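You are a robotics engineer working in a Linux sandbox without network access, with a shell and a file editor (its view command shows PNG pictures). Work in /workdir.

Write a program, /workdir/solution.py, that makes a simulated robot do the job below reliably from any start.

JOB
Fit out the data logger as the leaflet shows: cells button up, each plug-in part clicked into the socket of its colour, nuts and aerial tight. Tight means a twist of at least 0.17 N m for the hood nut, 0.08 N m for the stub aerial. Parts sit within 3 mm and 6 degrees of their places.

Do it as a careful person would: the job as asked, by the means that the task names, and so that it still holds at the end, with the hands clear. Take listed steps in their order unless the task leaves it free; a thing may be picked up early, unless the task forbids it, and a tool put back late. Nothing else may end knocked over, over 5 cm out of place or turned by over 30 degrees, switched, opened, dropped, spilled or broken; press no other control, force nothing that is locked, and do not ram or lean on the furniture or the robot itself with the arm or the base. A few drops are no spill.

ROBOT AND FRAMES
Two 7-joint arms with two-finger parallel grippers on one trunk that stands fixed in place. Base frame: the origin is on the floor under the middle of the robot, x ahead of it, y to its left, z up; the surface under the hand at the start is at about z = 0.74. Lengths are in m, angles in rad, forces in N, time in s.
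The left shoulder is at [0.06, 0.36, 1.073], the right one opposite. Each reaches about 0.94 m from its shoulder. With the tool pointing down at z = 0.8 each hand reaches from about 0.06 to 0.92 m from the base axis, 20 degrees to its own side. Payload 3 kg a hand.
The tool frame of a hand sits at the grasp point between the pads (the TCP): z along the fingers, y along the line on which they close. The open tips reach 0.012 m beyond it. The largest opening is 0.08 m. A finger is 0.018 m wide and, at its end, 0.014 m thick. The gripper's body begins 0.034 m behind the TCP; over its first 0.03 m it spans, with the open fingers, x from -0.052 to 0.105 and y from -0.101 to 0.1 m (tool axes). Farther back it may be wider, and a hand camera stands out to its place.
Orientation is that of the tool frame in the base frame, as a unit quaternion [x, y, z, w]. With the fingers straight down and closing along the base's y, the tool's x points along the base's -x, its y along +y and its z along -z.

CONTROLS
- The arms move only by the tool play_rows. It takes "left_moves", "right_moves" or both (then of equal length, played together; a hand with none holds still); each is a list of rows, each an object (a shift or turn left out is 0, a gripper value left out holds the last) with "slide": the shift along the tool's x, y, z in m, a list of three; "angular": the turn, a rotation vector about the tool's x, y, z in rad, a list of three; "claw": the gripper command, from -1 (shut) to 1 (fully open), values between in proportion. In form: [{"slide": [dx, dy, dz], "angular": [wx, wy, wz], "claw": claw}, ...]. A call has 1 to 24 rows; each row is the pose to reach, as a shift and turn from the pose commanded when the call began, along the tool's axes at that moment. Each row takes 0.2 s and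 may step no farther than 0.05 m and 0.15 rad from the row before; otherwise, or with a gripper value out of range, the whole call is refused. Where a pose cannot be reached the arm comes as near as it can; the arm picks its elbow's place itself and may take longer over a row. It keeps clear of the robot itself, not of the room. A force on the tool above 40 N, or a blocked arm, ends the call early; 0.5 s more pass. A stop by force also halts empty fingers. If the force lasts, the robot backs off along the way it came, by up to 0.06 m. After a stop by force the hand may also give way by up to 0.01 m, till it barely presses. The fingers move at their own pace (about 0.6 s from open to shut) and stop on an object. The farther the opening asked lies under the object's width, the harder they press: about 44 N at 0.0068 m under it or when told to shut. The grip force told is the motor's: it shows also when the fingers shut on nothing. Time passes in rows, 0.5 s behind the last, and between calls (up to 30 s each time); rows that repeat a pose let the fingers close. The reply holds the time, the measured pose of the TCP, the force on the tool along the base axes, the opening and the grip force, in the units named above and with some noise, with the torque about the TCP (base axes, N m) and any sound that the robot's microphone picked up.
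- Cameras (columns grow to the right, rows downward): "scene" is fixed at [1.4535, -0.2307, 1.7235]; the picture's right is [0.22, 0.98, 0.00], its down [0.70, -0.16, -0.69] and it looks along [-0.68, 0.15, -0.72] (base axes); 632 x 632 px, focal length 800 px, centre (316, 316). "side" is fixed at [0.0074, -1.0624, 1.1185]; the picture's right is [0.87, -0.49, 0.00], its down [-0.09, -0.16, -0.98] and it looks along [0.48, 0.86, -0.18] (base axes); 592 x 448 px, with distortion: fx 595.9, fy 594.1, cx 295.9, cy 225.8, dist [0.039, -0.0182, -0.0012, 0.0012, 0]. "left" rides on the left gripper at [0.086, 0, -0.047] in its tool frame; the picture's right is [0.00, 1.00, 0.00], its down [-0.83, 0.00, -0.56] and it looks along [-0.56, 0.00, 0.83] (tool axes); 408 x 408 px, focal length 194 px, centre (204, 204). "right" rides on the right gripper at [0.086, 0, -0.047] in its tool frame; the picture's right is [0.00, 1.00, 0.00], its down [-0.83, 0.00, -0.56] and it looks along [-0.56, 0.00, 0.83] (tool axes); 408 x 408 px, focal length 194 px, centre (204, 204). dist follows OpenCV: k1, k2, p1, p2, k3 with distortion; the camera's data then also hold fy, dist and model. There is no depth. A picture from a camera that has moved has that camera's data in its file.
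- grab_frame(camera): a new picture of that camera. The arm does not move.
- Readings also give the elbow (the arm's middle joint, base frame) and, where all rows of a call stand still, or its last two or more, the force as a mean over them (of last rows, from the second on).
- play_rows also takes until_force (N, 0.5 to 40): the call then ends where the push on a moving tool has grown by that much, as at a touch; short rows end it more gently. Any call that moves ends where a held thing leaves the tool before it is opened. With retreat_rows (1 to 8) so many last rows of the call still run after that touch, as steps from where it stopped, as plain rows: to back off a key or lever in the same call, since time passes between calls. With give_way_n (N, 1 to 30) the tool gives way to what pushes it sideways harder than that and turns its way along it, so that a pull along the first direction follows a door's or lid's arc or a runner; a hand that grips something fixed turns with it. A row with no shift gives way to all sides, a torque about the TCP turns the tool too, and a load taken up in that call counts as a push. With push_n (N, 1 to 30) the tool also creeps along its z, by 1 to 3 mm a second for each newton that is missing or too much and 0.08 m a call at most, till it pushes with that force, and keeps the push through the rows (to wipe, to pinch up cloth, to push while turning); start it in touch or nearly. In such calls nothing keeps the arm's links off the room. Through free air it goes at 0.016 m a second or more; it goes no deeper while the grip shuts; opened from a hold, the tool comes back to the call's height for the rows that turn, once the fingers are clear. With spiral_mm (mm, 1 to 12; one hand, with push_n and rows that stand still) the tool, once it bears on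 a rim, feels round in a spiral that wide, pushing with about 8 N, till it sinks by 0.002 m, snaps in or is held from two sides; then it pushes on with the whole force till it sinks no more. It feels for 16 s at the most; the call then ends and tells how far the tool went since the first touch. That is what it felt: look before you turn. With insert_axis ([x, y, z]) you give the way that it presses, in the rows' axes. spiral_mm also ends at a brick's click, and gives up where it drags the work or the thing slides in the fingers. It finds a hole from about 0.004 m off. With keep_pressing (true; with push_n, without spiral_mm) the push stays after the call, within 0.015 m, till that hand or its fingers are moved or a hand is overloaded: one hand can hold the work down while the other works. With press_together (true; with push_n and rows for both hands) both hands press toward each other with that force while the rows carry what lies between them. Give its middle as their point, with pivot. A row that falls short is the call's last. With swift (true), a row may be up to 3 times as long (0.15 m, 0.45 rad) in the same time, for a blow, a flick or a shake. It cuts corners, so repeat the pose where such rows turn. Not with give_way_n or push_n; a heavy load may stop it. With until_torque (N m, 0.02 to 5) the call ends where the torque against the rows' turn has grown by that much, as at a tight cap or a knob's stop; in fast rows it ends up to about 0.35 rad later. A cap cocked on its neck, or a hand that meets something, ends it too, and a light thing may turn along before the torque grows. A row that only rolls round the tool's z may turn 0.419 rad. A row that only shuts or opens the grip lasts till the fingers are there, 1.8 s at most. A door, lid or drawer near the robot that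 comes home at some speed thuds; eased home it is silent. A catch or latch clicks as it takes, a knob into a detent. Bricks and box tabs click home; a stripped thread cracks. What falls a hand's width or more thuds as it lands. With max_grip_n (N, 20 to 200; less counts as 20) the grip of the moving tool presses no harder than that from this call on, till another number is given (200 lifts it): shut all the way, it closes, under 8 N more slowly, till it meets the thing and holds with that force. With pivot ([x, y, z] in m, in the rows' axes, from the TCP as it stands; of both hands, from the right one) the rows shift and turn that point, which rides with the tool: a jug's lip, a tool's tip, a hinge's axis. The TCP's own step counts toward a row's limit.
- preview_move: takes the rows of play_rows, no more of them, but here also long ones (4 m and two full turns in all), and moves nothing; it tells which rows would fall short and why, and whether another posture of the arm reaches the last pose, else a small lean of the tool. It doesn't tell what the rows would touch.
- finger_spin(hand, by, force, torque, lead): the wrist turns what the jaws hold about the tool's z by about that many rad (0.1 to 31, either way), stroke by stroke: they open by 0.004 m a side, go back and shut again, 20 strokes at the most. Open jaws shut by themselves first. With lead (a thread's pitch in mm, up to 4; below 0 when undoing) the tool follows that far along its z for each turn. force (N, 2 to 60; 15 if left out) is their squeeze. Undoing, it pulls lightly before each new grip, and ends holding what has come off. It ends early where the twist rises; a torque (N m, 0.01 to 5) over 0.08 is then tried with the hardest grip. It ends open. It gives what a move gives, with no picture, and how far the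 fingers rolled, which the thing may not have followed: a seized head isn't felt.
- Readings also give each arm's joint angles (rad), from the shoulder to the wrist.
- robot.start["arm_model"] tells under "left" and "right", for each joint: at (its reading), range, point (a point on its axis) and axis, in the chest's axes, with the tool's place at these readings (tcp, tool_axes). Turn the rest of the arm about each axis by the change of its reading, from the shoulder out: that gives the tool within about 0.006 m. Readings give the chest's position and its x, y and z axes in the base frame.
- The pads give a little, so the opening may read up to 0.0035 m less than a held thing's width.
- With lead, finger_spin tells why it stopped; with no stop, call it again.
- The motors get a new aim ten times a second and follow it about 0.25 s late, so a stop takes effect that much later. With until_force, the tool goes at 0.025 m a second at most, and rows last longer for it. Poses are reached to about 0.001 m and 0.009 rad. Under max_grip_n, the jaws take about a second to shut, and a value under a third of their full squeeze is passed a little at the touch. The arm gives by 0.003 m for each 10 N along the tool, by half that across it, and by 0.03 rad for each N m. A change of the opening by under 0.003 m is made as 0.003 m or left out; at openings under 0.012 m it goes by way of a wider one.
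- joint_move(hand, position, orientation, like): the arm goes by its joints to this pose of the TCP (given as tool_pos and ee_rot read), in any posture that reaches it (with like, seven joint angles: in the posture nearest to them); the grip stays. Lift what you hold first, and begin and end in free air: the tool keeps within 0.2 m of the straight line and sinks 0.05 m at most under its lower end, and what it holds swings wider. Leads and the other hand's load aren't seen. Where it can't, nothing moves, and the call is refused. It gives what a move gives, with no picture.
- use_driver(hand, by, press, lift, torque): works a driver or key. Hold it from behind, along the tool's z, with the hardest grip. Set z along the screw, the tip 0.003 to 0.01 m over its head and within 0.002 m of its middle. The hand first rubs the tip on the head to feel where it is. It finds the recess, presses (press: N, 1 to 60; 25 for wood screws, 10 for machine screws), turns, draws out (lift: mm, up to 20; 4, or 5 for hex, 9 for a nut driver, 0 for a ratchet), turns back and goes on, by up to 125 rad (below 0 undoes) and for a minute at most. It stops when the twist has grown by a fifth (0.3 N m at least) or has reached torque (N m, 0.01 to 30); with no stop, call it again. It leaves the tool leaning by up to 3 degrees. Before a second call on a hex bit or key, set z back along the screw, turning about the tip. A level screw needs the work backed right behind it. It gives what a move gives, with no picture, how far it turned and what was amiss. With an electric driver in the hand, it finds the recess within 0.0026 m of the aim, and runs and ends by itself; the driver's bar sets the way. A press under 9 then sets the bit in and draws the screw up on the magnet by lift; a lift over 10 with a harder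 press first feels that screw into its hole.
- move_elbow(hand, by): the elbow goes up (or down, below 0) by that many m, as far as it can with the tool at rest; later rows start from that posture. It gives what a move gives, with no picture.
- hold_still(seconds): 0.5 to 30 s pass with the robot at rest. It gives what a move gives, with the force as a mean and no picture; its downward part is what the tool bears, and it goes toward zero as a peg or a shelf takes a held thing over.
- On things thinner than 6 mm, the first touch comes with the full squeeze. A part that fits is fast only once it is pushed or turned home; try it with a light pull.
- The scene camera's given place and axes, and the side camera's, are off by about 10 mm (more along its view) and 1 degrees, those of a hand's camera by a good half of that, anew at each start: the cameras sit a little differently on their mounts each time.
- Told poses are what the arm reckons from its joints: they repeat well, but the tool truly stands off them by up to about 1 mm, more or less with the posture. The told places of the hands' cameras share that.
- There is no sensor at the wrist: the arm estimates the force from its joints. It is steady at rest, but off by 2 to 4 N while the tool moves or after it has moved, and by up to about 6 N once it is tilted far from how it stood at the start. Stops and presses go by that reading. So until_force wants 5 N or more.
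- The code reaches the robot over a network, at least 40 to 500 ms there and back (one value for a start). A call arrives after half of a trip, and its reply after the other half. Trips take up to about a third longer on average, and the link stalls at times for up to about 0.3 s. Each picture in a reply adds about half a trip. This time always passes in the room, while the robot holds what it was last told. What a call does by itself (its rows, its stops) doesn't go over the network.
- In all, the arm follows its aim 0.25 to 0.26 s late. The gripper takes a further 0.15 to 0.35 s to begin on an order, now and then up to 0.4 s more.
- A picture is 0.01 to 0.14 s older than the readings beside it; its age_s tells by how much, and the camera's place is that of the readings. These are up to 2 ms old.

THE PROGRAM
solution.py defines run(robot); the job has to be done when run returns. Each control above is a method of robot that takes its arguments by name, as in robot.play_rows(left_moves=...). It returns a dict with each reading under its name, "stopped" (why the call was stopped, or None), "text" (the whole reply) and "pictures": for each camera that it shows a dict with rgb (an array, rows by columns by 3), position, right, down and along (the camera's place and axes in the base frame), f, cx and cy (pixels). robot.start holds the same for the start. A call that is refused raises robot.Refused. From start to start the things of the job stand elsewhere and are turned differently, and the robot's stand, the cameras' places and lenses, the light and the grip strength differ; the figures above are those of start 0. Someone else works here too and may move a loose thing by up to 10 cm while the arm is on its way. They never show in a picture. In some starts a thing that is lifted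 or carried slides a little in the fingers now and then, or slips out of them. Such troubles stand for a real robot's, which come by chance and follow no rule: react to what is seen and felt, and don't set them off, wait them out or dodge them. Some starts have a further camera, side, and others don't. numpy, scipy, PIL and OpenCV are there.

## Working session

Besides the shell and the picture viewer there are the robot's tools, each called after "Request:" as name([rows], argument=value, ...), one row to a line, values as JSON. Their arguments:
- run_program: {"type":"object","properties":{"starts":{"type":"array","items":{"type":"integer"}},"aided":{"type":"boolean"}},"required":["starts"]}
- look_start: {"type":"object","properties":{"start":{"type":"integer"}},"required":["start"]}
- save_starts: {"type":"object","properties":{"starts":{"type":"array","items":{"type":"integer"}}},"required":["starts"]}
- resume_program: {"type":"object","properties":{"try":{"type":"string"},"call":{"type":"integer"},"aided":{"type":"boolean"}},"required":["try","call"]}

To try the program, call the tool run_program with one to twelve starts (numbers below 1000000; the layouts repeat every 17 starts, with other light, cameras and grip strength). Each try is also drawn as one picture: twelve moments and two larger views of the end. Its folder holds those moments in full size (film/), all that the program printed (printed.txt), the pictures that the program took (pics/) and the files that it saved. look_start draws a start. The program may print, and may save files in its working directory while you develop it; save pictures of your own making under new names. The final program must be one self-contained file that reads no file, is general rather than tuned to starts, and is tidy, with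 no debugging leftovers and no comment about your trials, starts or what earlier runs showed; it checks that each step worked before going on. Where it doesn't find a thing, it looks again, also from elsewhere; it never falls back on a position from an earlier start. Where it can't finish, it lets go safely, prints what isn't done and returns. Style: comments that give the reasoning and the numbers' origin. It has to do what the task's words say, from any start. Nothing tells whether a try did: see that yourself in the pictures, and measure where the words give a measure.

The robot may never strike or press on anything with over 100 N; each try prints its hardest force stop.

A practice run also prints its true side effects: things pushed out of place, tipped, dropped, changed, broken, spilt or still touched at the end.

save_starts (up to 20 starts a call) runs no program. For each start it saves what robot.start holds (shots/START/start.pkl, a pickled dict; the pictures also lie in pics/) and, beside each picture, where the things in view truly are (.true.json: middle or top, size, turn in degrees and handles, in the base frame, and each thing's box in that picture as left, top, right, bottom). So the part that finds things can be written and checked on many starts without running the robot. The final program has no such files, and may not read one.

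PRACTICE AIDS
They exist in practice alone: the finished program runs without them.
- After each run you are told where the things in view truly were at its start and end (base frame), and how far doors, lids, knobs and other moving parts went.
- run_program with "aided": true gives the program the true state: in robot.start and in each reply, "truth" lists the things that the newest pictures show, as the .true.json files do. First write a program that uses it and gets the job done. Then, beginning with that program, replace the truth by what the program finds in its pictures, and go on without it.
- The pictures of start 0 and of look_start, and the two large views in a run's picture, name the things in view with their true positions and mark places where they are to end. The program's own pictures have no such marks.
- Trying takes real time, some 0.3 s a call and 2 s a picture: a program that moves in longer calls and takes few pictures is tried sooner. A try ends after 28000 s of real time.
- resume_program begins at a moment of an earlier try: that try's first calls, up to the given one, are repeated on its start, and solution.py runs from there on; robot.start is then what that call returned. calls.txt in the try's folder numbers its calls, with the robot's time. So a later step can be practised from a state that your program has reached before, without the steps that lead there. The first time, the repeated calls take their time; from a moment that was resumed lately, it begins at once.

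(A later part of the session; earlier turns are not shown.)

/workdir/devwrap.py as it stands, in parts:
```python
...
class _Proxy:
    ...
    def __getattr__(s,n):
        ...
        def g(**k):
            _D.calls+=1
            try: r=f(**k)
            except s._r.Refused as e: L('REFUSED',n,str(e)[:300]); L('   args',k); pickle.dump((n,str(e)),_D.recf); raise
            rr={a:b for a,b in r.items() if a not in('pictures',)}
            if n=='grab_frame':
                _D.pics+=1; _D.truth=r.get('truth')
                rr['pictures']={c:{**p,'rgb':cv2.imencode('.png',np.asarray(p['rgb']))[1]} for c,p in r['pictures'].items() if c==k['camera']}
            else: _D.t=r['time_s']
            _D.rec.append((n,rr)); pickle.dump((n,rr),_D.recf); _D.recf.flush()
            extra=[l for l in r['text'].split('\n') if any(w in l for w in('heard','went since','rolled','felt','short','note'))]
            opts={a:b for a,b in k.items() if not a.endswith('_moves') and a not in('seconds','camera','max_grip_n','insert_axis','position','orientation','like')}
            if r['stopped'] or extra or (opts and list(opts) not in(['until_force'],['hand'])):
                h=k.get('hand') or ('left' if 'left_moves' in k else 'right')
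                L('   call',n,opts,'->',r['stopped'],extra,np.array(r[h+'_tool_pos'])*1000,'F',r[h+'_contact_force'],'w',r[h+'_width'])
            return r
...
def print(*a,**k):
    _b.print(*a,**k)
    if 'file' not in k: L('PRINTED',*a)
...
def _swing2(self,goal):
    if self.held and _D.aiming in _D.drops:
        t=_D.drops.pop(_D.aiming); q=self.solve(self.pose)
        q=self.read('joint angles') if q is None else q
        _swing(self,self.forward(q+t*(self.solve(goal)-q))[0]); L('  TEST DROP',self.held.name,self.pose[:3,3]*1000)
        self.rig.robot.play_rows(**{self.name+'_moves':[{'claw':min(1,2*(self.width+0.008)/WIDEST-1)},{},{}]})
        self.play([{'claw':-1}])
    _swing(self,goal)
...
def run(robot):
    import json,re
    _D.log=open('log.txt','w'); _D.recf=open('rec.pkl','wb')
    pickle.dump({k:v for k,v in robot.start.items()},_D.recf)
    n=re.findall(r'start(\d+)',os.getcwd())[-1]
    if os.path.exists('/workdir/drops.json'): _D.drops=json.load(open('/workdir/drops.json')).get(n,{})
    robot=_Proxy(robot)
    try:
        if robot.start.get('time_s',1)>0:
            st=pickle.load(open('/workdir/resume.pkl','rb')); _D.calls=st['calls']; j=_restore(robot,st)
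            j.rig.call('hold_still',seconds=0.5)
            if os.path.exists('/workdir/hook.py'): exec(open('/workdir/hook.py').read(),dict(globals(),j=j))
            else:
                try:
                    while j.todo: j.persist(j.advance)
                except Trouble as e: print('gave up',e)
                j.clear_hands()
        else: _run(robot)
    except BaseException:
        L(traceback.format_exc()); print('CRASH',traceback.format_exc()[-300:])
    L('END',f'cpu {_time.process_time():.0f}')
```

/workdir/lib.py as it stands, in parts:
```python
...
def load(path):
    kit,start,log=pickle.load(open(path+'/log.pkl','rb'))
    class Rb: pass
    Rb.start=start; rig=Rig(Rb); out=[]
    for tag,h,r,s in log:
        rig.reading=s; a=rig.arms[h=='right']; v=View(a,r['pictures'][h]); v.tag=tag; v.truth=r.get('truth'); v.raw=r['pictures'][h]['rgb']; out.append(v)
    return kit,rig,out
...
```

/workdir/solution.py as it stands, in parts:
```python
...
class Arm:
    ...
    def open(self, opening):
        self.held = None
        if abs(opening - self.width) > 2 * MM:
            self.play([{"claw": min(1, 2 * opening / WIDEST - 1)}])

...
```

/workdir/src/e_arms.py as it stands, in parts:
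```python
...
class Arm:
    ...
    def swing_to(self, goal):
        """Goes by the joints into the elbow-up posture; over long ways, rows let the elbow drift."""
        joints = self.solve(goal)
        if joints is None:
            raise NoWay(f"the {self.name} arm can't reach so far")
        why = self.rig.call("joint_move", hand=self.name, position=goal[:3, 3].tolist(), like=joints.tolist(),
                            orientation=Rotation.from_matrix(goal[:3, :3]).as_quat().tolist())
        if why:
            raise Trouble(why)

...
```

View /workdir/v/aerials038.png

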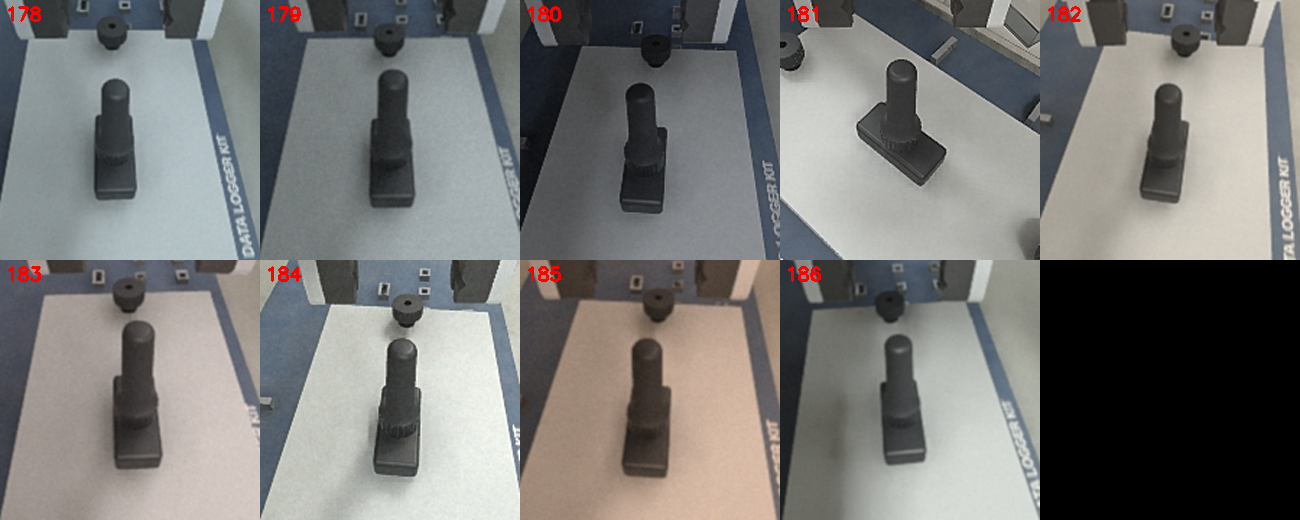

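View /workdir/v/scene038.png

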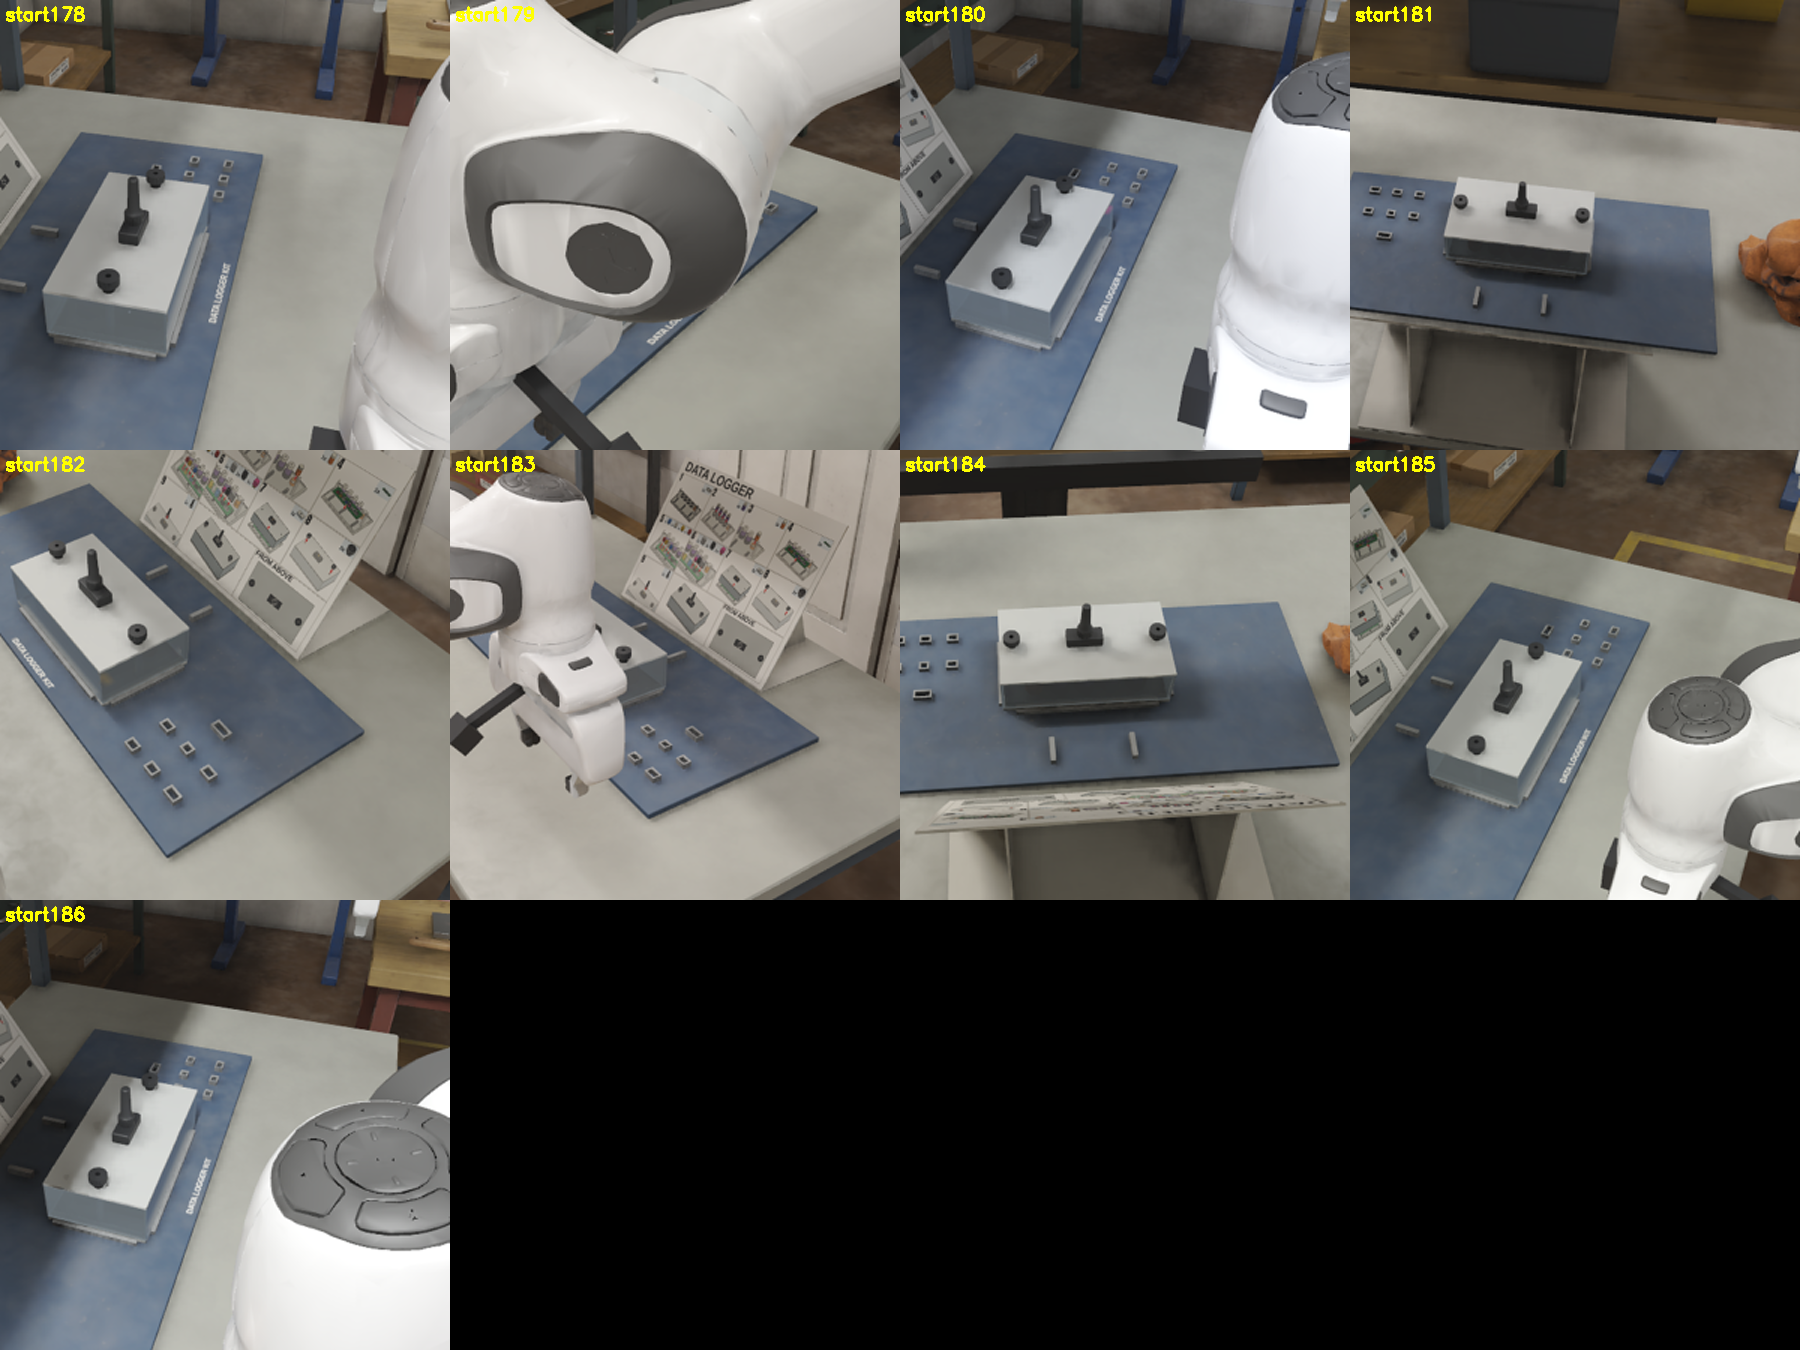

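```bash
cd /workdir && sed -n 55,260p runs/038_start180/calls.txt | awk '{printf "%s:%s:%s  ", $1,$2,$4} END{print ""}' | sed 's/play_rows/P/g; s/grab_frame/G/g; s/joint_move/J/g; s/hold_still/H/g' | fold -w 200; ls runs/038_start180/film; grep -rl "54 N" runs/038_start180 2>/dev/null | head; ls runs/038_start180/pics | grep png | sort -n | sed -n 1,110p | tr '\n' ' '; sed -n 1,3p runs/038_start180/calls.txt; cat runs/038_start180/pics/$(ls runs/038_start180/pics | grep json | sort -n | sed -n 30p)
```

```text
55:76.2:H  56:76.3:G  57:78.2:J  58:79.3:H  59:79.4:G  60:111.8:J  61:113.0:H  62:113.1:G  63:115.0:J  64:116.2:H  65:116.3:G  66:118.1:J  67:119.2:H  68:119.4:G  69:123.6:J  70:124.8:H  71:124.9:G  7
2:126.6:J  73:127.7:H  74:127.9:G  75:129.5:J  76:130.7:H  77:130.8:G  78:134.7:J  79:135.8:H  80:136.0:G  81:137.8:J  82:138.9:H  83:139.1:G  84:141.6:J  85:142.7:H  86:142.9:G  87:147.9:J  88:149.0:
H  89:149.2:G  90:150.7:J  91:151.9:H  92:152.0:G  93:154.3:J  94:155.5:H  95:155.6:G  96:165.2:J  97:166.3:H  98:166.4:G  99:168.4:J  100:169.5:H  101:169.7:G  102:171.6:J  103:172.8:H  104:172.9:G  
105:178.1:J  106:179.8:P  107:183.4:J  108:184.5:H  109:184.7:G  110:186.2:P  111:187.7:P  112:188.9:P  113:190.6:P  114:191.8:P  115:193.8:J  116:194.8:P  117:196.0:H  118:196.1:G  119:197.6:P  120:2
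00.2:P  121:204.1:P  122:204.9:P  123:206.0:P  124:206.8:P  125:208.0:H  126:208.1:G  127:211.7:P  128:214.6:J  129:218.6:J  130:219.8:H  131:219.9:G  132:225.7:J  133:226.8:H  134:227.0:G  135:229.2:
J  136:230.3:H  137:230.5:G  138:233.4:P  139:234.9:P  140:237.2:J  141:238.4:P  142:239.6:H  143:239.7:G  144:241.3:P  145:242.8:P  146:244.1:P  147:245.7:P  148:246.9:P  149:248.3:J  150:249.4:P  15
1:250.5:H  152:250.7:G  153:252.1:P  154:254.7:P  155:258.5:P  156:259.4:P  157:260.6:P  158:261.6:P  159:262.8:H  160:262.9:G  161:264.8:P  162:266.3:P  163:268.9:J  164:270.7:P  165:271.9:H  166:272
.0:G  167:274.1:J  168:275.2:H  169:275.4:G  170:277.5:J  171:278.7:H  172:278.8:G  173:281.6:P  174:284.3:J  175:285.4:H  176:285.6:G  177:287.1:P  178:288.6:P  179:289.9:P  180:291.5:P  181:292.7:P 
 182:294.8:J  183:295.9:P  184:297.1:H  185:297.2:G  186:298.6:P  187:301.2:P  188:305.1:P  189:305.9:P  190:307.2:P  191:308.0:P  192:309.1:H  193:309.3:G  194:311.2:P  195:313.9:J  196:315.0:H  197:
315.1:G  198:317.3:J  199:318.5:H  200:318.6:G  201:320.8:J  202:321.9:H  203:322.1:G  204:325.1:P  205:330.3:J  206:331.4:H  207:331.6:G  208:333.1:P  209:334.6:P  210:335.9:P  211:337.5:P  212:339.0
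:P  213:345.2:J  214:348.8:P  215:350.1:P  216:354.0:J  217:355.4:P  218:356.6:H  219:356.7:G  220:358.0:H  221:358.1:G  222:361.3:P  223:364.2:P  224:365.4:P  225:366.6:P  226:368.1:P  227:369.5:P  2
28:370.9:P  229:375.0:J  230:378.6:J  231:379.9:P  232:384.0:J  233:385.0:P  234:386.1:H  235:386.3:G  236:391.4:J  237:394.5:J  238:397.3:P  239:398.6:P  240:399.4:P  241:400.5:P  242:402.2:P  243:40
5.3:J  244:406.3:P  245:407.5:H  246:407.6:G  247:409.4:J  248:410.5:H  249:410.7:G  250:412.1:J  251:413.2:H  252:413.4:G  253:415.8:P  254:417.6:J  255:418.7:H  256:418.9:G  257:420.4:P  258:421.9:P
  259:423.1:P  260:424.8:P  
00_0s.png
01_42s.png
02_125s.png
03_188s.png
04_261s.png
05_405s.png
06_562s.png
07_854s.png
08_999s.png
09_1167s.png
10_1566s.png
11_1833s.png
runs/038_start180/printed.txt
000_left.png 000_right.png 000_scene.png 000_side.png 002_left.png 006_left.png 009_left.png 013_left.png 016_left.png 021_right.png 025_right.png 029_right.png 032_right.png 037_left.png 041_left.png 044_left.png 048_left.png 053_right.png 056_right.png 060_right.png 063_right.png 067_right.png 070_right.png 074_right.png 077_right.png 081_right.png 085_right.png 088_right.png 091_right.png 095_right.png 098_right.png 102_right.png 105_right.png 109_right.png 112_right.png 116_right.png 119_right.png 122_right.png 128_left.png 138_left.png 147_left.png 154_right.png 157_right.png 160_right.png 167_right.png 177_right.png 186_right.png 192_right.png 196_right.png 199_right.png 203_right.png 213_right.png 222_right.png 226_right.png 229_right.png 232_right.png 237_right.png 250_right.png 252_left.png 268_left.png 281_left.png 284_left.png 287_left.png 291_left.png 301_left.png 309_left.png 315_right.png 318_right.png 321_right.png 325_right.png 335_right.png 343_right.png 348_left.png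 352_left.png 355_left.png 359_left.png 368_left.png 377_left.png 381_left.png 384_left.png 387_left.png 391_right.png 397_right.png 400_right.png 404_right.png 414_right.png 423_left.png 426_left.png 429_left.png 435_right.png 445_right.png 447_left.png 459_left.png 470_right.png 473_right.png 477_right.png 481_right.png 490_right.png 501_right.png 504_right.png 507_right.png 511_right.png 521_right.png 523_left.png 537_left.png 546_right.png 549_right.png 552_right.png 556_right.png 571_right.png 1 1.1 s hold_still
2 1.2 s grab_frame
3 4.6 s joint_move
{"position": [0.6199, -0.0636, 0.882], "right": [0.8652, 0.5015, -0.0026], "down": [0.4159, -0.7146, 0.5625], "along": [0.2802, -0.4877, -0.8267], "f": 194.5, "cx": 204.0, "cy": 204.0, "age_s": 0.103}
```

```bash
cd /workdir && grep -n "stopped" solution.py; grep -n "^class \|^def \|    def " solution.py | sed -n '60,220p'
```

```text
749:        """Plays rows and gives why they stopped; only where options ask for a stop is that no trouble."""
764:        """Goes straight to a goal nearby; gives why it stopped, where options ask for a stop."""
858:        """Gives why the call was stopped, or an empty text."""
866:        return self.reading["stopped"] or ""
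532:    def nearest_edges(self, points, tangents, reach):
555:def edge_equations(thing, view, reach, screens):
577:def robust_step(rows, offsets, weights, prior, drift, reach):
587:def leeway(shifts, turns, axes=np.eye(3)):
594:def fit_edges(thing, views, prior, screens=(), reaches=(3, 2, 1.5), anchor=None):
605:def fit_mount(arm, base, views):
631:class Trouble(Exception):
637:    def __init__(self, what, gone=None):
642:class Fall(Trouble):
646:class Lost(Trouble):
650:class NoWay(Trouble):
659:def told_pose(picture):
664:def lean_and_yaw(pose):
670:def is_near(goal, pose, within):
675:class Arm:
678:    def __init__(self, rig, name):
698:    def read(self, what):
702:    def pose(self):
706:    def width(self):
709:    def to_wrist(self, pose):
712:    def wound_yaw(self, pose):
717:    def forward(self, joints):
728:    def solve(self, pose):
748:    def play(self, rows, **options):
755:    def rows_to(self, goal, speed):
763:    def move(self, goal, speed=0.2, **options):
770:    def feel_to(self, goal):
775:    def push(self, goal, force):
788:    def feel_round(self):
792:    def jiggle(self):
802:    def unwind(self):
807:    def swing_to(self, goal):
817:    def withdraw(self):
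821:    def open(self, opening):
826:    def release(self):
830:    def shut(self):
834:    def take(self, part, hold):
837:    def check_grip(self):
849:class Rig:
852:    def __init__(self, robot):
857:    def call(self, control, **arguments):
868:    def other(self, arm):
879:def relief(rgb):
886:def rough_kit(view):
909:def rough_mount(arm, views):
937:def presence(kind):
945:class Part(Thing):
948:    def __init__(self, kind, pose):
956:class HeightMap:
961:    def __init__(self, kit, pieces, margin=0.0):
971:    def under(self, points):
975:    def air(self, points):
980:def misfit(tones, name):
996:class Evidence:
1002:    def __init__(self, view, kit, known):
1031:    def tones(self, on_mat, on_ground):
1053:    def covered(self, pieces):
1059:    def explain(self, thing):
1073:    def lookup(self, pixels):
1079:    def support(self, index, colour):
1083:    def in_sight(self, points, screens):
1086:    def score(self, shape, poses, screens):
1119:def frames(places, axes):
1125:def all_nudged(poses, steps):
1130:def apart(places, spacing):
1136:class Search:
1143:    def __init__(self, views, kit, known, floor):
1149:    def score(self, shape, poses, screens=()):
1152:    def quality(self, part, screens=(), scrap=300 * MM ** 2, piece=None):
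1157:    def blobs(self, kind, colour, height, ground, middle, reach):
1177:    def airs(self, kind, poses):
1182:    def merit(self, kind, poses, falling=0):
1194:    def climb(self, kind, poses):
1216:    def around(self, kind, place):
1227:    def candidates(self, kind, wanted, middle, reach):
1240:    def find(self, kinds, middle, reach, phantoms=()):
1247:        def rank(kind):
1261:    def choose(self, wanted, middle, reach, phantoms):
1277:    def polish(self, part):
1293:    def rock(self, part):
1301:    def track(self, part, shifts, turns, axes=np.eye(3)):
1315:def levelled(kind, pose):
1335:def hand_points(opening):
1343:def hand_at(pose, opening):
1347:class Room:
1353:    def __init__(self, kit, things, failures=()):
1358:    def crowding(self, points):
1362:    def lift(self, points):
1366:    def distrust(self, hand):
1373:def awkwardness(arm, pose):
1383:class Grasp:
1390:    def __init__(self, part, pose, width, opening, hold, cost, slack=None):
1395:def clears(part, hand, opening, width, room):
1408:def closings(part, widths):
1423:def closing_hand(closing, pitch, roll=0.0):
1428:def fine_choices(kind, role):
1441:def grasps(part, role, room):
1479:def odd_grasps(part, room):
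1507:def seatings(kind, seat):
1513:def placing(arm, kind, hold, width, seat, room):
1522:def hands_gap(giver_opening, relative, taker_opening):
1529:class Handover:
1532:    def __init__(self, offer, grasp):
1536:def handover(giver, kind, hold, width, seat, room):
1567:class Plan:
1574:    def __init__(self, arm=None, grasp=None, role=None, cost=np.inf):
1578:def sequel(arm, grasp, role, seat, room):
1587:def best_plan(arms, part, roles, room, seat):
1607:def parking(arm, room):
1635:class Step:
1638:    def __init__(self, kind, host, place, entry, yaw=0, name=None):
1655:class Workshop:
1658:    def __init__(self, robot):
1668:    def kit(self):
1672:    def open_steps(self):
1675:    def things(self, without=()):
1680:    def room(self, without=()):
1683:    def search(self, views, sought=(), also=()):
1696:    def travel(self, arm, goal, opening=None):
1705:    def carry_over(self, arm, goal, opening=None):
1716:    def hop(self, arm, goal, opening=None, spare=0.0):
1728:    def route(self, arm, goal, opening, spare):
1753:    def rest_pose(arm):
1756:    def rest(self, arm):
1761:    def look(self, arm):
1765:    def view_of(self, arm, target, eye, yaw=None):
1791:    def look_round(self, part, scale=1.0):
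1798:    def tour(self, arm, stops, jitter):
1804:    def find_base(self):
1816:    def calibrate(self, arm):
1831:    def missing(self):
1838:    def rivals(self, part):
1842:    def gather(self, views, middle, reach):
1855:    def survey(self, views=()):
1876:    def seek_gone(self):
1886:    def inspect(self, part):
1908:    def dismiss(self, part):
1922:class Seating:
1925:    def __init__(self, arm, seat, clicks):
1932:class Job(Workshop):
1935:    def __init__(self, robot):
1942:    def todo(self):
1945:    def run(self):
1953:    def take_stock(self, views):
1958:    def persist(self, action):
1979:    def let_go(self):
1984:    def clear_hands(self):
1992:    def seat_of(self, step):
1996:    def candidates(self, kind):
2002:    def secure_board(self):
2014:    def advance(self):
2036:    def plan(self, part, step, without=()):
2043:    def in_the_way(self, part, step, cost):
2045:        def gap(other):
2059:    def fetch(self, part, step=None):
2075:    def size_up(self, part, step):
2081:    def pick(self, arm, grasp, views):
2109:    def close_on(self, arm, grasp):
2119:    def check_hold(self, arm, views, also=()):
2134:    def hand_over(self, giver, step):
2162:    def park(self, arm):
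```

```bash
cd /workdir && sed -n 260,330p runs/038_start180/calls.txt | awk '{printf "%s:%s:%s  ", $1,$2,$4} END{print ""}' | sed 's/play_rows/P/g; s/grab_frame/G/g; s/joint_move/J/g; s/hold_still/H/g' | fold -w 200; python - <<'E'
import cv2,glob,json,numpy as np
d='runs/038_start180/'
fs=sorted(glob.glob(d+'pics/*.png'),key=lambda f:int(f.split('/')[-1].split('_')[0]))
grabs=[l.split() for l in open(d+'calls.txt') if 'grab_frame' in l]
fs=[f for f in fs if not f.split('/')[-1].startswith('000')]
print(len(fs),len(grabs))
ims=[]
for f,g in zip(fs,grabs):
    if 195<=int(g[0])<=305:
        j=json.load(open(f[:-3]+'json'))
        print(g[0],g[1],f.split('/')[-1],j['position'])
        im=cv2.resize(cv2.imread(f)[::-1,::-1],(300,300),interpolation=cv2.INTER_AREA)
        im=np.clip(im*1.5,0,255).astype(np.uint8)
        cv2.putText(im,g[0]+' '+f.split('_')[-1][0],(5,20),0,0.6,(0,0,255),2); ims.append(im)
n=6
while len(ims)%n: ims.append(ims[0]*0)
cv2.imwrite('v/a.png',np.vstack([np.hstack(ims[i:i+n]) for i in range(0,len(ims),n)]))
E
sed -n 745,866p solution.py; sed -n 1955,2260p solution.py
```

```text
260:424.8:P  261:425.9:P  262:428.1:J  263:429.2:P  264:430.3:H  265:430.5:G  266:431.9:P  267:434.5:P  268:438.3:P  269:439.2:P  270:440.2:P  271:441.1:P  272:442.2:H  273:442.4:G  274:444.5:P  275:4
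47.7:J  276:451.4:J  277:452.6:H  278:452.7:G  279:455.3:J  280:456.4:H  281:456.5:G  282:458.4:J  283:459.5:H  284:459.6:G  285:462.9:P  286:465.7:J  287:466.9:H  288:467.0:G  289:468.5:P  290:470.2:
P  291:471.5:P  292:473.1:P  293:474.3:P  294:476.5:J  295:478.3:P  296:479.4:H  297:479.5:G  298:480.9:P  299:483.4:P  300:487.0:P  301:487.9:P  302:489.1:P  303:489.9:P  304:491.1:H  305:491.2:G  30
6:493.2:P  307:496.6:J  308:500.2:J  309:501.3:H  310:501.5:G  311:505.8:J  312:506.9:H  313:507.1:G  314:509.6:J  315:510.8:H  316:510.9:G  317:514.8:P  318:517.1:J  319:518.2:H  320:518.4:G  321:520
.0:P  322:521.6:P  323:522.8:P  324:524.4:P  325:525.6:P  326:527.9:J  327:531.0:P  328:532.2:H  329:532.3:G  330:533.8:P  
164 164
197 315.1 226_right.png [0.7886, -0.2471, 0.9186]
200 318.6 229_right.png [0.8762, -0.3052, 0.8882]
203 322.1 232_right.png [0.7859, -0.3651, 0.9023]
207 331.6 237_right.png [0.8541, -0.2364, 0.8652]
219 356.7 250_right.png [0.472, -0.0967, 0.7737]
221 358.1 252_left.png [0.4662, 0.1451, 0.8275]
235 386.3 268_left.png [0.4288, -0.0141, 0.8643]
246 407.6 281_left.png [0.4167, 0.1196, 0.8932]
249 410.7 284_left.png [0.5069, 0.0598, 0.9042]
252 413.4 287_left.png [0.4164, 0.0008, 0.9193]
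256 418.9 291_left.png [0.418, 0.1318, 0.8738]
265 430.5 301_left.png [0.6535, 0.1246, 0.8825]
273 442.4 309_left.png [0.6538, 0.1272, 0.8978]
278 452.7 315_right.png [0.7188, -0.1878, 0.8936]
281 456.5 318_right.png [0.8001, -0.2497, 0.9022]
284 459.6 321_right.png [0.7104, -0.3092, 0.9192]
288 467.0 325_right.png [0.7061, -0.2975, 0.8728]
297 479.5 335_right.png [0.6541, -0.0632, 0.8673]
305 491.2 343_right.png [0.6554, -0.0639, 0.8875]
            joints = joints + step * min(1, 0.4 / abs(step).max())
        return None

    def play(self, rows, **options):
        """Plays rows and gives why they stopped; only where options ask for a stop is that no trouble."""
        why = self.rig.call("play_rows", **{f"{self.name}_moves": rows}, **options)
        if why and not options:
            raise Trouble(why)
        return why

    def rows_to(self, goal, speed):
        way = inverse(self.pose) @ goal
        slide, angular = way[:3, 3], turn_of(way)
        # Rows take 0.2 s and may turn 0.15 rad; the first and the last are half as long.
        count = int(max(np.linalg.norm(slide) / (0.2 * speed), np.linalg.norm(angular) / 0.1)) + 1
        return [dict(slide=(t * slide).tolist(), angular=(t * angular).tolist())
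                for t in np.r_[spread(min(count, 23), 1), 1]]

    def move(self, goal, speed=0.2, **options):
        """Goes straight to a goal nearby; gives why it stopped, where options ask for a stop."""
        why = self.play(self.rows_to(goal, speed), **options)
        if not why and not is_near(goal, self.pose, 6 * MM):
            raise Trouble(f"the {self.name} arm fell short")
        return why

    def feel_to(self, goal):
        """Moves gently, and raises if the hand meets something before it is all but there."""
        if self.move(goal, until_force=TOUCH) and distance(goal, self.pose) > 2.5 * MM:
            raise Trouble(f"the {self.name} hand met something")

    def push(self, goal, force):
        """Pushes straight down toward the goal with about that force.

        Stretched out, the arm yields by 0.5 mm per N, so it aims deeper. It yields at its joints and
        would thus push outward too, which cocks a part; aiming inward by a quarter as much cancels that.
        At 5 mm/s the stop's lag adds only 3 N.
        """
        way = -Z - 0.25 * unit(self.to_wrist(goal) * (1, 1, 0))
        deeper = shift(*(0.5 * MM * force * way)) @ goal
        if not self.play(self.rows_to(deeper, 0.005), until_force=force):
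            # Only a stop takes the load off by itself.
            self.play([{"slide": (inverse(deeper) @ self.pose)[:3, 3].tolist()}])

    def feel_round(self):
        """Seeks the hole under a part that stands on its rim."""
        self.play([{}] * 8, push_n=10, spiral_mm=4, insert_axis=(-self.pose[2, :3]).tolist())

    def jiggle(self):
        """Circles and twists a wide part under a light push, so that it drops over a lip or a pin.

        The play there is about 1 mm, and the arm yields by nearly as much again.
        """
        rows = [dict(slide=[1.7 * MM * np.cos(angle), 1.7 * MM * np.sin(angle), 0],
                     angular=[0, 0, 1 * DEG * np.sin(1.5 * angle)])
                for angle in np.arange(22) * 4 * np.pi / 22]
        self.play(rows + [{}, {}], push_n=10)

    def unwind(self):
        """Rolls the open hand till its last joint is in the middle of its range."""
        way = (self.lowest[6] + self.highest[6]) / 2 - self.read("joint angles")[6]
        self.move(self.pose @ spin(-self.side * way * Z))

    def swing_to(self, goal):
        """Goes by the joints into the elbow-up posture; over long ways, rows let the elbow drift."""
        joints = self.solve(goal)
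        if joints is None:
            raise NoWay(f"the {self.name} arm can't reach so far")
        why = self.rig.call("joint_move", hand=self.name, position=goal[:3, 3].tolist(), like=joints.tolist(),
                            orientation=Rotation.from_matrix(goal[:3, :3]).as_quat().tolist())
        if why:
            raise Trouble(why)

    def withdraw(self):
        """Goes straight up in one row, as pressing may leave the commanded pose well too deep."""
        self.play([{"slide": (48 * MM * self.pose[2, :3]).tolist()}])

    def open(self, opening):
        self.held = None
        if abs(opening - self.width) > 2 * MM:
            self.play([{"claw": min(1, 2 * opening / WIDEST - 1)}])

    def release(self):
        self.open(self.width + 10 * MM)
        self.withdraw()

    def shut(self):
        # A limit above the full squeeze takes nothing from it, but the jaws meet the part gently.
        self.play([{"claw": -1}], max_grip_n=80)

    def take(self, part, hold):
        self.held, self.hold, self.held_width = part, hold, self.width

    def check_grip(self):
        """Raises if the fingers have closed further on the held part."""
        if self.held and self.width < self.held_width - 3 * MM:
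            part, self.held = self.held, None
            self.rig.call("hold_still", seconds=1)   # time enough for empty fingers to shut
            if self.width > 2 * MM:
                self.take(part, self.hold)
                raise Trouble(f"the {part.name} has twisted in the fingers")
            part.pose = self.pose @ self.hold
            raise Fall(f"the {part.name} has left the fingers", part)


class Rig:
    """The robot: both arms and the newest readings."""

    def __init__(self, robot):
        self.robot, self.reading = robot, robot.start
        self.clicks = 0   # how many have been heard
        self.arms = [Arm(self, "left"), Arm(self, "right")]

    def call(self, control, **arguments):
        """Gives why the call was stopped, or an empty text."""
        try:
            self.reading = getattr(self.robot, control)(**arguments)
        except self.robot.Refused as refusal:
            raise NoWay(f"{control} was refused ({refusal})") from None
        self.clicks += "snap" in self.reading["text"].partition("heard:")[2]
        for arm in self.arms:
            arm.check_grip()
        return self.reading["stopped"] or ""
        self.survey(views)
        return True

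    def persist(self, action):
        """Repeats an action until it is through, with a fresh look after every trouble."""
        shaken, patience = False, 16
        while patience > 0:
            patience -= 1
            try:
                if shaken:
                    self.let_go()
                    self.seek_gone()
                    self.survey()
                    shaken = False
                if action():
                    return
            except Trouble as trouble:
                print(f"{self.todo[0].name}: {trouble}")
                self.gone += [trouble.gone] if trouble.gone else []
                self.jolted |= isinstance(trouble, Fall)
                patience -= 3 * isinstance(trouble, Lost)   # searches are long, and more of them show no more
                shaken = True
        raise Trouble("too many attempts have failed")

    def let_go(self):
        for arm in self.arms:
            if arm.held:
                self.park(arm)

    def clear_hands(self):
        """Puts down what is held and takes the hands out of the way, as far as that can be done."""
        for action in (self.let_go, *(partial(self.rest, arm) for arm in self.arms)):
            try:
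                action()
            except Trouble as trouble:
                print(f"While clearing the hands: {trouble}")

    def seat_of(self, step):
        host = next((part for part in self.fitted if part.kind is step.host), self.base)
        return host, host.pose @ step.seat

    def candidates(self, kind):
        parts = [part for part in self.loose if part.kind is kind]
        if not parts:
            raise Lost(f"no {kind.name} is to be seen")
        return parts

    def secure_board(self):
        """Brings the board nearer if, once the cells stand in the way, no hand could take it well."""
        board = self.candidates(BOARD)[0]
        *before, step = STEPS[:[step.kind for step in STEPS].index(BOARD) + 1]
        used = [part for part in self.loose if part.kind in (*ROLLERS, BOARD)]
        room = Room(self.kit, self.things(used) + [Part(s.kind, self.kit @ s.seat) for s in before])
        plan = best_plan(self.arms, board, {"fit": 0}, room, self.kit @ step.seat)
        if plan.arm and (plan.grasp.cost < 3.5 or board.moves):
            return True
        self.fetch(board)
        return False

    def advance(self):
        """Works on the next step; tells whether its part is fitted now."""
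        step = self.todo[0]
        if self.seating:
            self.drive_home(step)
        else:
            # What has fallen onto the logger is cleared away first.
            strays = [part for part in self.loose
                      if BASE.solids[0].gap(carry(inverse(self.kit), part.place) * (1, 1, 0)) < 10 * MM]
            if self.jolted and not any(part.kind is HOOD for part in strays):
                self.recheck()
            parts = strays[:1] or self.candidates(step.kind)
            part = parts[0] if len(parts) == 1 else min(parts, key=lambda part: self.plan(part, step).cost)
            arm = self.fetch(part, step if part.kind is step.kind and not self.jolted else None)
            if not arm:
                return False
            self.fit(arm, step)
        self.confirm(step)
        return True

    # ------------------------------------------------------------ taking parts

    def plan(self, part, step, without=()):
        """The cheapest plan to fit a part in a step, or, failing that, to move it to a better place."""
        # Moving a part is a detour, and all the more so if it has not helped before.
        detour = 4 + 4 * part.moves if step else 0
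        roles = {**({"fit": 0, "give": 0} if step else {}), "move": detour, "free": detour + 4}
        return best_plan(self.arms, part, roles, self.room([part, *without]), step and self.seat_of(step)[1])

    def in_the_way(self, part, step, cost):
        """The neighbour whose removal makes the part cheaper to get than that cost, if any."""
        def gap(other):
            return other.shape.gap(carry(inverse(other.pose), part.place)).item()

        near = sorted((other for other in self.loose
                       if other is not part and other.moves < 2 and gap(other) < 0.12), key=gap)[:6]
        efforts = [self.plan(other, None).cost + 4 + 4 * other.moves + 6 * other.kind.is_large
                   for other in near]
        totals = [effort + self.plan(part, step, [other]).cost if effort < cost else np.inf
                  for effort, other in zip(efforts, near)]
        if min(totals, default=np.inf) < cost:
            return near[np.argmin(totals)]
        # Where no single one helps, they go one by one.
        return next((other for effort, other in zip(efforts, near) if effort < cost == np.inf), None)

    def fetch(self, part, step=None):
        """Gives the arm that holds the part ready to fit; None where a part was only moved."""
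        views, plan = self.size_up(part, step)
        neighbour = self.in_the_way(part, step, plan.cost) if plan.cost > 7 else None
        if neighbour:
            views, plan = self.size_up(neighbour, None)
        if not plan.arm:
            raise Trouble(f"no hand can get at the {part.name}")
        self.failures.append(plan.grasp.pose)
        self.pick(plan.arm, plan.grasp, views)
        self.failures.pop()
        if plan.role in ("move", "free"):
            self.park(plan.arm)
            return None
        return self.hand_over(plan.arm, step) if plan.role == "give" else plan.arm

    def size_up(self, part, step):
        views = self.inspect(part)
        if not views:
            raise Trouble(f"the {part.name} is not where it was", part)
        return views, self.plan(part, step)

    def pick(self, arm, grasp, views):
        part = grasp.part
        on_part, before = inverse(part.pose) @ grasp.pose, part.pose
        self.travel(arm, shift(z=40 * MM) @ grasp.pose, grasp.opening)
        # A last look shows whether someone has moved the part, and this posture's own small error.
        last = self.look(arm)
        search = self.search([last], [part])
        if search.track(part, (2, 2, 0.4), (0.1, 0.1, 3)) > 0.05 and distance(part.pose, before) < 4 * MM:
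            fit_edges(part, [*views, last], leeway((2, 2, 0.3), (0.1, 0.1, 3)), search.known, (1.5,))
        else:
            part.pose = before
            # A part that was found in the same place again is merely hard to see from here.
            if self.doubted is None or distance(self.doubted, before) > 3 * MM:
                self.doubted = before
                self.loose.remove(part)
                raise Trouble(f"the {part.name} seems to have moved", part)
        goal = part.pose @ on_part
        goal[2, 3] = grasp.pose[2, 3]
        # The arm's own error is the same along one line, so the second move takes it out.
        arm.move(shift(z=22 * MM) @ goal, speed=0.06)
        arm.feel_to(goal)
        self.close_on(arm, grasp)
        self.loose.remove(part)
        arm.take(part, grasp.hold)
        if arm.move(shift(z=25 * MM) @ arm.pose, until_force=FIRM + 4):
            arm.open(grasp.opening)
            raise Trouble(f"the {part.name} doesn't come free", part)

    def close_on(self, arm, grasp):
        arm.shut()
        width = arm.width
        if not -grasp.slack < width - grasp.width < 3 * MM:
            arm.open(grasp.opening)
            if width < 2 * MM and grasp.part:
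                self.dismiss(grasp.part)
                raise Trouble("the fingers closed on nothing", grasp.part)
            raise Trouble(f"the fingers closed to {width / MM:.0f} mm, not {grasp.width / MM:.0f} mm")

    def check_hold(self, arm, views, also=()):
        """Measures how the part sits in the fingers, where it may have slid or swivelled."""
        part, tool, hold = arm.held, arm.pose, arm.hold
        search, best = self.search(views, also=also), presence(part.kind)
        # A swivel that matches hardly better than a mere shift is an error of the picture.
        guesses = (0, 0.3, 0), (0, 3 if part.kind.is_large else 8, 0.06), (-35, 8, 0.15), (35, 8, 0.15)
        for angle, swivel, margin in guesses:
            # Seen from one side, a wide swivel may match by chance, so it is the last resort.
            if angle == 0 or arm.hold is hold and not part.kind.is_large:
                part.pose = tool @ spin(angle * DEG * Y) @ hold
                quality = search.track(part, (1.5, 0.2, 3), (0.3, swivel, 0.3), tool[:3, :3])
                if quality > best + margin:
                    best, arm.hold = quality, inverse(tool) @ part.pose
        part.pose = tool @ arm.hold

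    def hand_over(self, giver, step):
        """Passes a part held by its foot to the other hand, which takes it by its head."""
        part, taker = giver.held, self.rig.other(giver)
        plan = handover(giver, part.kind, giver.hold, giver.width, self.seat_of(step)[1], self.room())
        if plan is None:
            raise Trouble(f"the {part.name} can't be handed over as it is held")
        grasp = plan.grasp
        self.travel(giver, plan.offer)
        ready = grasp.pose @ shift(z=-45 * MM)
        self.carry_over(taker, shift(y=taker.side * 0.09) @ ready, grasp.opening)
        taker.move(ready)
        try:
            views = [self.look(giver), self.look(taker)]
            self.check_hold(giver, views, [view.hand for view in views])
            goal = giver.pose @ giver.hold @ inverse(grasp.hold)
            if hands_gap(giver.width, inverse(giver.pose) @ goal, grasp.opening) < 1 * MM:
                raise Trouble(f"the {part.name} has slid too far to be handed over")
            taker.move(goal @ shift(z=-22 * MM), speed=0.06)
            taker.feel_to(goal)
            self.close_on(taker, grasp)
            giver.held = None
            taker.take(part, grasp.hold)
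            giver.open(giver.width + 18 * MM)
        finally:
            taker.move(taker.pose @ shift(z=-50 * MM), speed=0.1)
            giver.move(shift(y=giver.side * 0.1) @ giver.pose)
        return taker

    def park(self, arm):
        """Puts the held part down on a free place."""
        part = arm.held
        self.travel(arm, shift(z=30 * MM) @ parking(arm, self.room()))
        self.check_hold(arm, [self.look(arm)])
        goal = parking(arm, self.room())
        self.travel(arm, shift(z=12 * MM) @ goal)
        arm.move(shift(z=-3 * MM) @ goal, speed=0.008, until_force=TOUCH)
        part.pose, part.moves = arm.pose @ arm.hold, part.moves + 1
        self.loose.append(part)
        arm.release()

    # ------------------------------------------------------------ fitting parts

    def fit(self, arm, step):
        """Brings the held part into its seat, pushes or turns it home and lets go."""
        part, clicks = arm.held, self.rig.clicks
        for _ in range(3):
            seat = self.aim(arm, step)
            if self.insert(arm, step, seat @ inverse(arm.hold)):
                break
            arm.withdraw()
        else:
            raise Trouble(f"the {part.name} finds no way in")
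        part.pose, part.step = seat, step
        self.seating, arm.held = Seating(arm, seat, clicks), None
        self.fitted.append(part)
        if part.kind in TWISTS:
            self.tighten(arm, TWISTS[part.kind])
        else:
            arm.release()

    def aim(self, arm, step):
        """Holds the part above its seat and looks at both; gives the seat as seen from there."""
        part, (host, seat) = arm.held, self.seat_of(step)
        _, seat = placing(arm, part.kind, arm.hold, arm.width, seat, self.room())
        if seat is None:
            raise Trouble(f"the hand has no room to fit the {part.name}")
        self.travel(arm, shift(z=step.entry + 16 * MM) @ seat @ inverse(arm.hold))
        view, hold = self.look(arm), arm.hold
        self.check_hold(arm, [view])
        if angle_between(hold[:3, 2], arm.hold[:3, 2]) > 20 * DEG:   # the hand has no room to lean so far
            raise Trouble(f"the {part.name} has swivelled in the fingers")
        # Seen from this very posture, the host is off by the same millimetre as the hand.
        seen = Thing(host.shape, host.pose)
        fit_edges(seen, [view], leeway((1, 1, 0.3), (0.05, 0.05, 0.4)), [part, *self.things([host])])
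        return seen.pose @ inverse(host.pose) @ seat

    def insert(self, arm, step, goal):
        """Lowers the hand to the goal, feeling for the hole and pushing; tells whether the part is in."""
        def depth():
            return step.entry - (arm.pose[2, 3] - goal[2, 3])

        clicks = self.rig.clicks
        arm.feel_to(shift(z=step.entry + 6 * MM) @ goal)
        arm.move(shift(z=-1 * MM) @ goal, speed=0.012, until_force=TOUCH)
        # On a rim the pads give by a millimetre at the first touch, and by two under a firm push.
        for on_rim, trust in ((1.3 * MM, 0.5), (2.5 * MM, 1), (2.5 * MM, 0)):
            if depth() < on_rim:
                arm.feel_round()
            if step.kind in TWISTS:
                if depth() > 2.5 * MM:
                    break
                continue
            if step.kind is not HOOD:
                # Feeling round drags the hand aside, so the hole lies between there and the aim.
                aside = (arm.pose - goal)[:2, 3] * (1 - trust)
                arm.push(shift(*aside) @ goal, 15 if step.kind is BOARD else FIRM)
            elif depth() < step.entry - 2 * MM:
                arm.jiggle()
            if self.rig.clicks > clicks or not step.clicks and depth() > step.entry - 2 * MM:
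                return True
        return depth() > 2.5 * MM

    def tighten(self, arm, twist):
        """Turns a nut or the aerial until the twist rises, then tries it again in a harder grip."""
        tight = False
        try:
            for _ in range(7):   # a call turns by some 16 rad, and a nut needs 38
                why = self.rig.call("finger_spin", hand=arm.name, by=1 if tight else 31,
                                    force=45 if tight else 28, torque=twist, lead=1.0)
                if tight and "torque asked" in why:
                    return
                if "no room" in why:
                    break
                tight = "torque asked" in why
                arm.unwind()
            raise Trouble("it doesn't get tight")
        finally:
            arm.release()

    def poise(self, point, above):
        """Brings shut fingers over a point of the last part; gives the arm, and its pose in touch with it."""
        seating = self.seating
        goal = hand_pose(carry(seating.seat, point) + FINGER_REACH * Z, lean_and_yaw(seating.hand)[1])
        # The hand that fitted the part may have reached so far only by leaning.
        arm = seating.arm if awkwardness(seating.arm, goal) < np.inf else self.rig.other(seating.arm)
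        self.travel(arm, shift(z=above) @ goal, 0)
        return arm, goal
```

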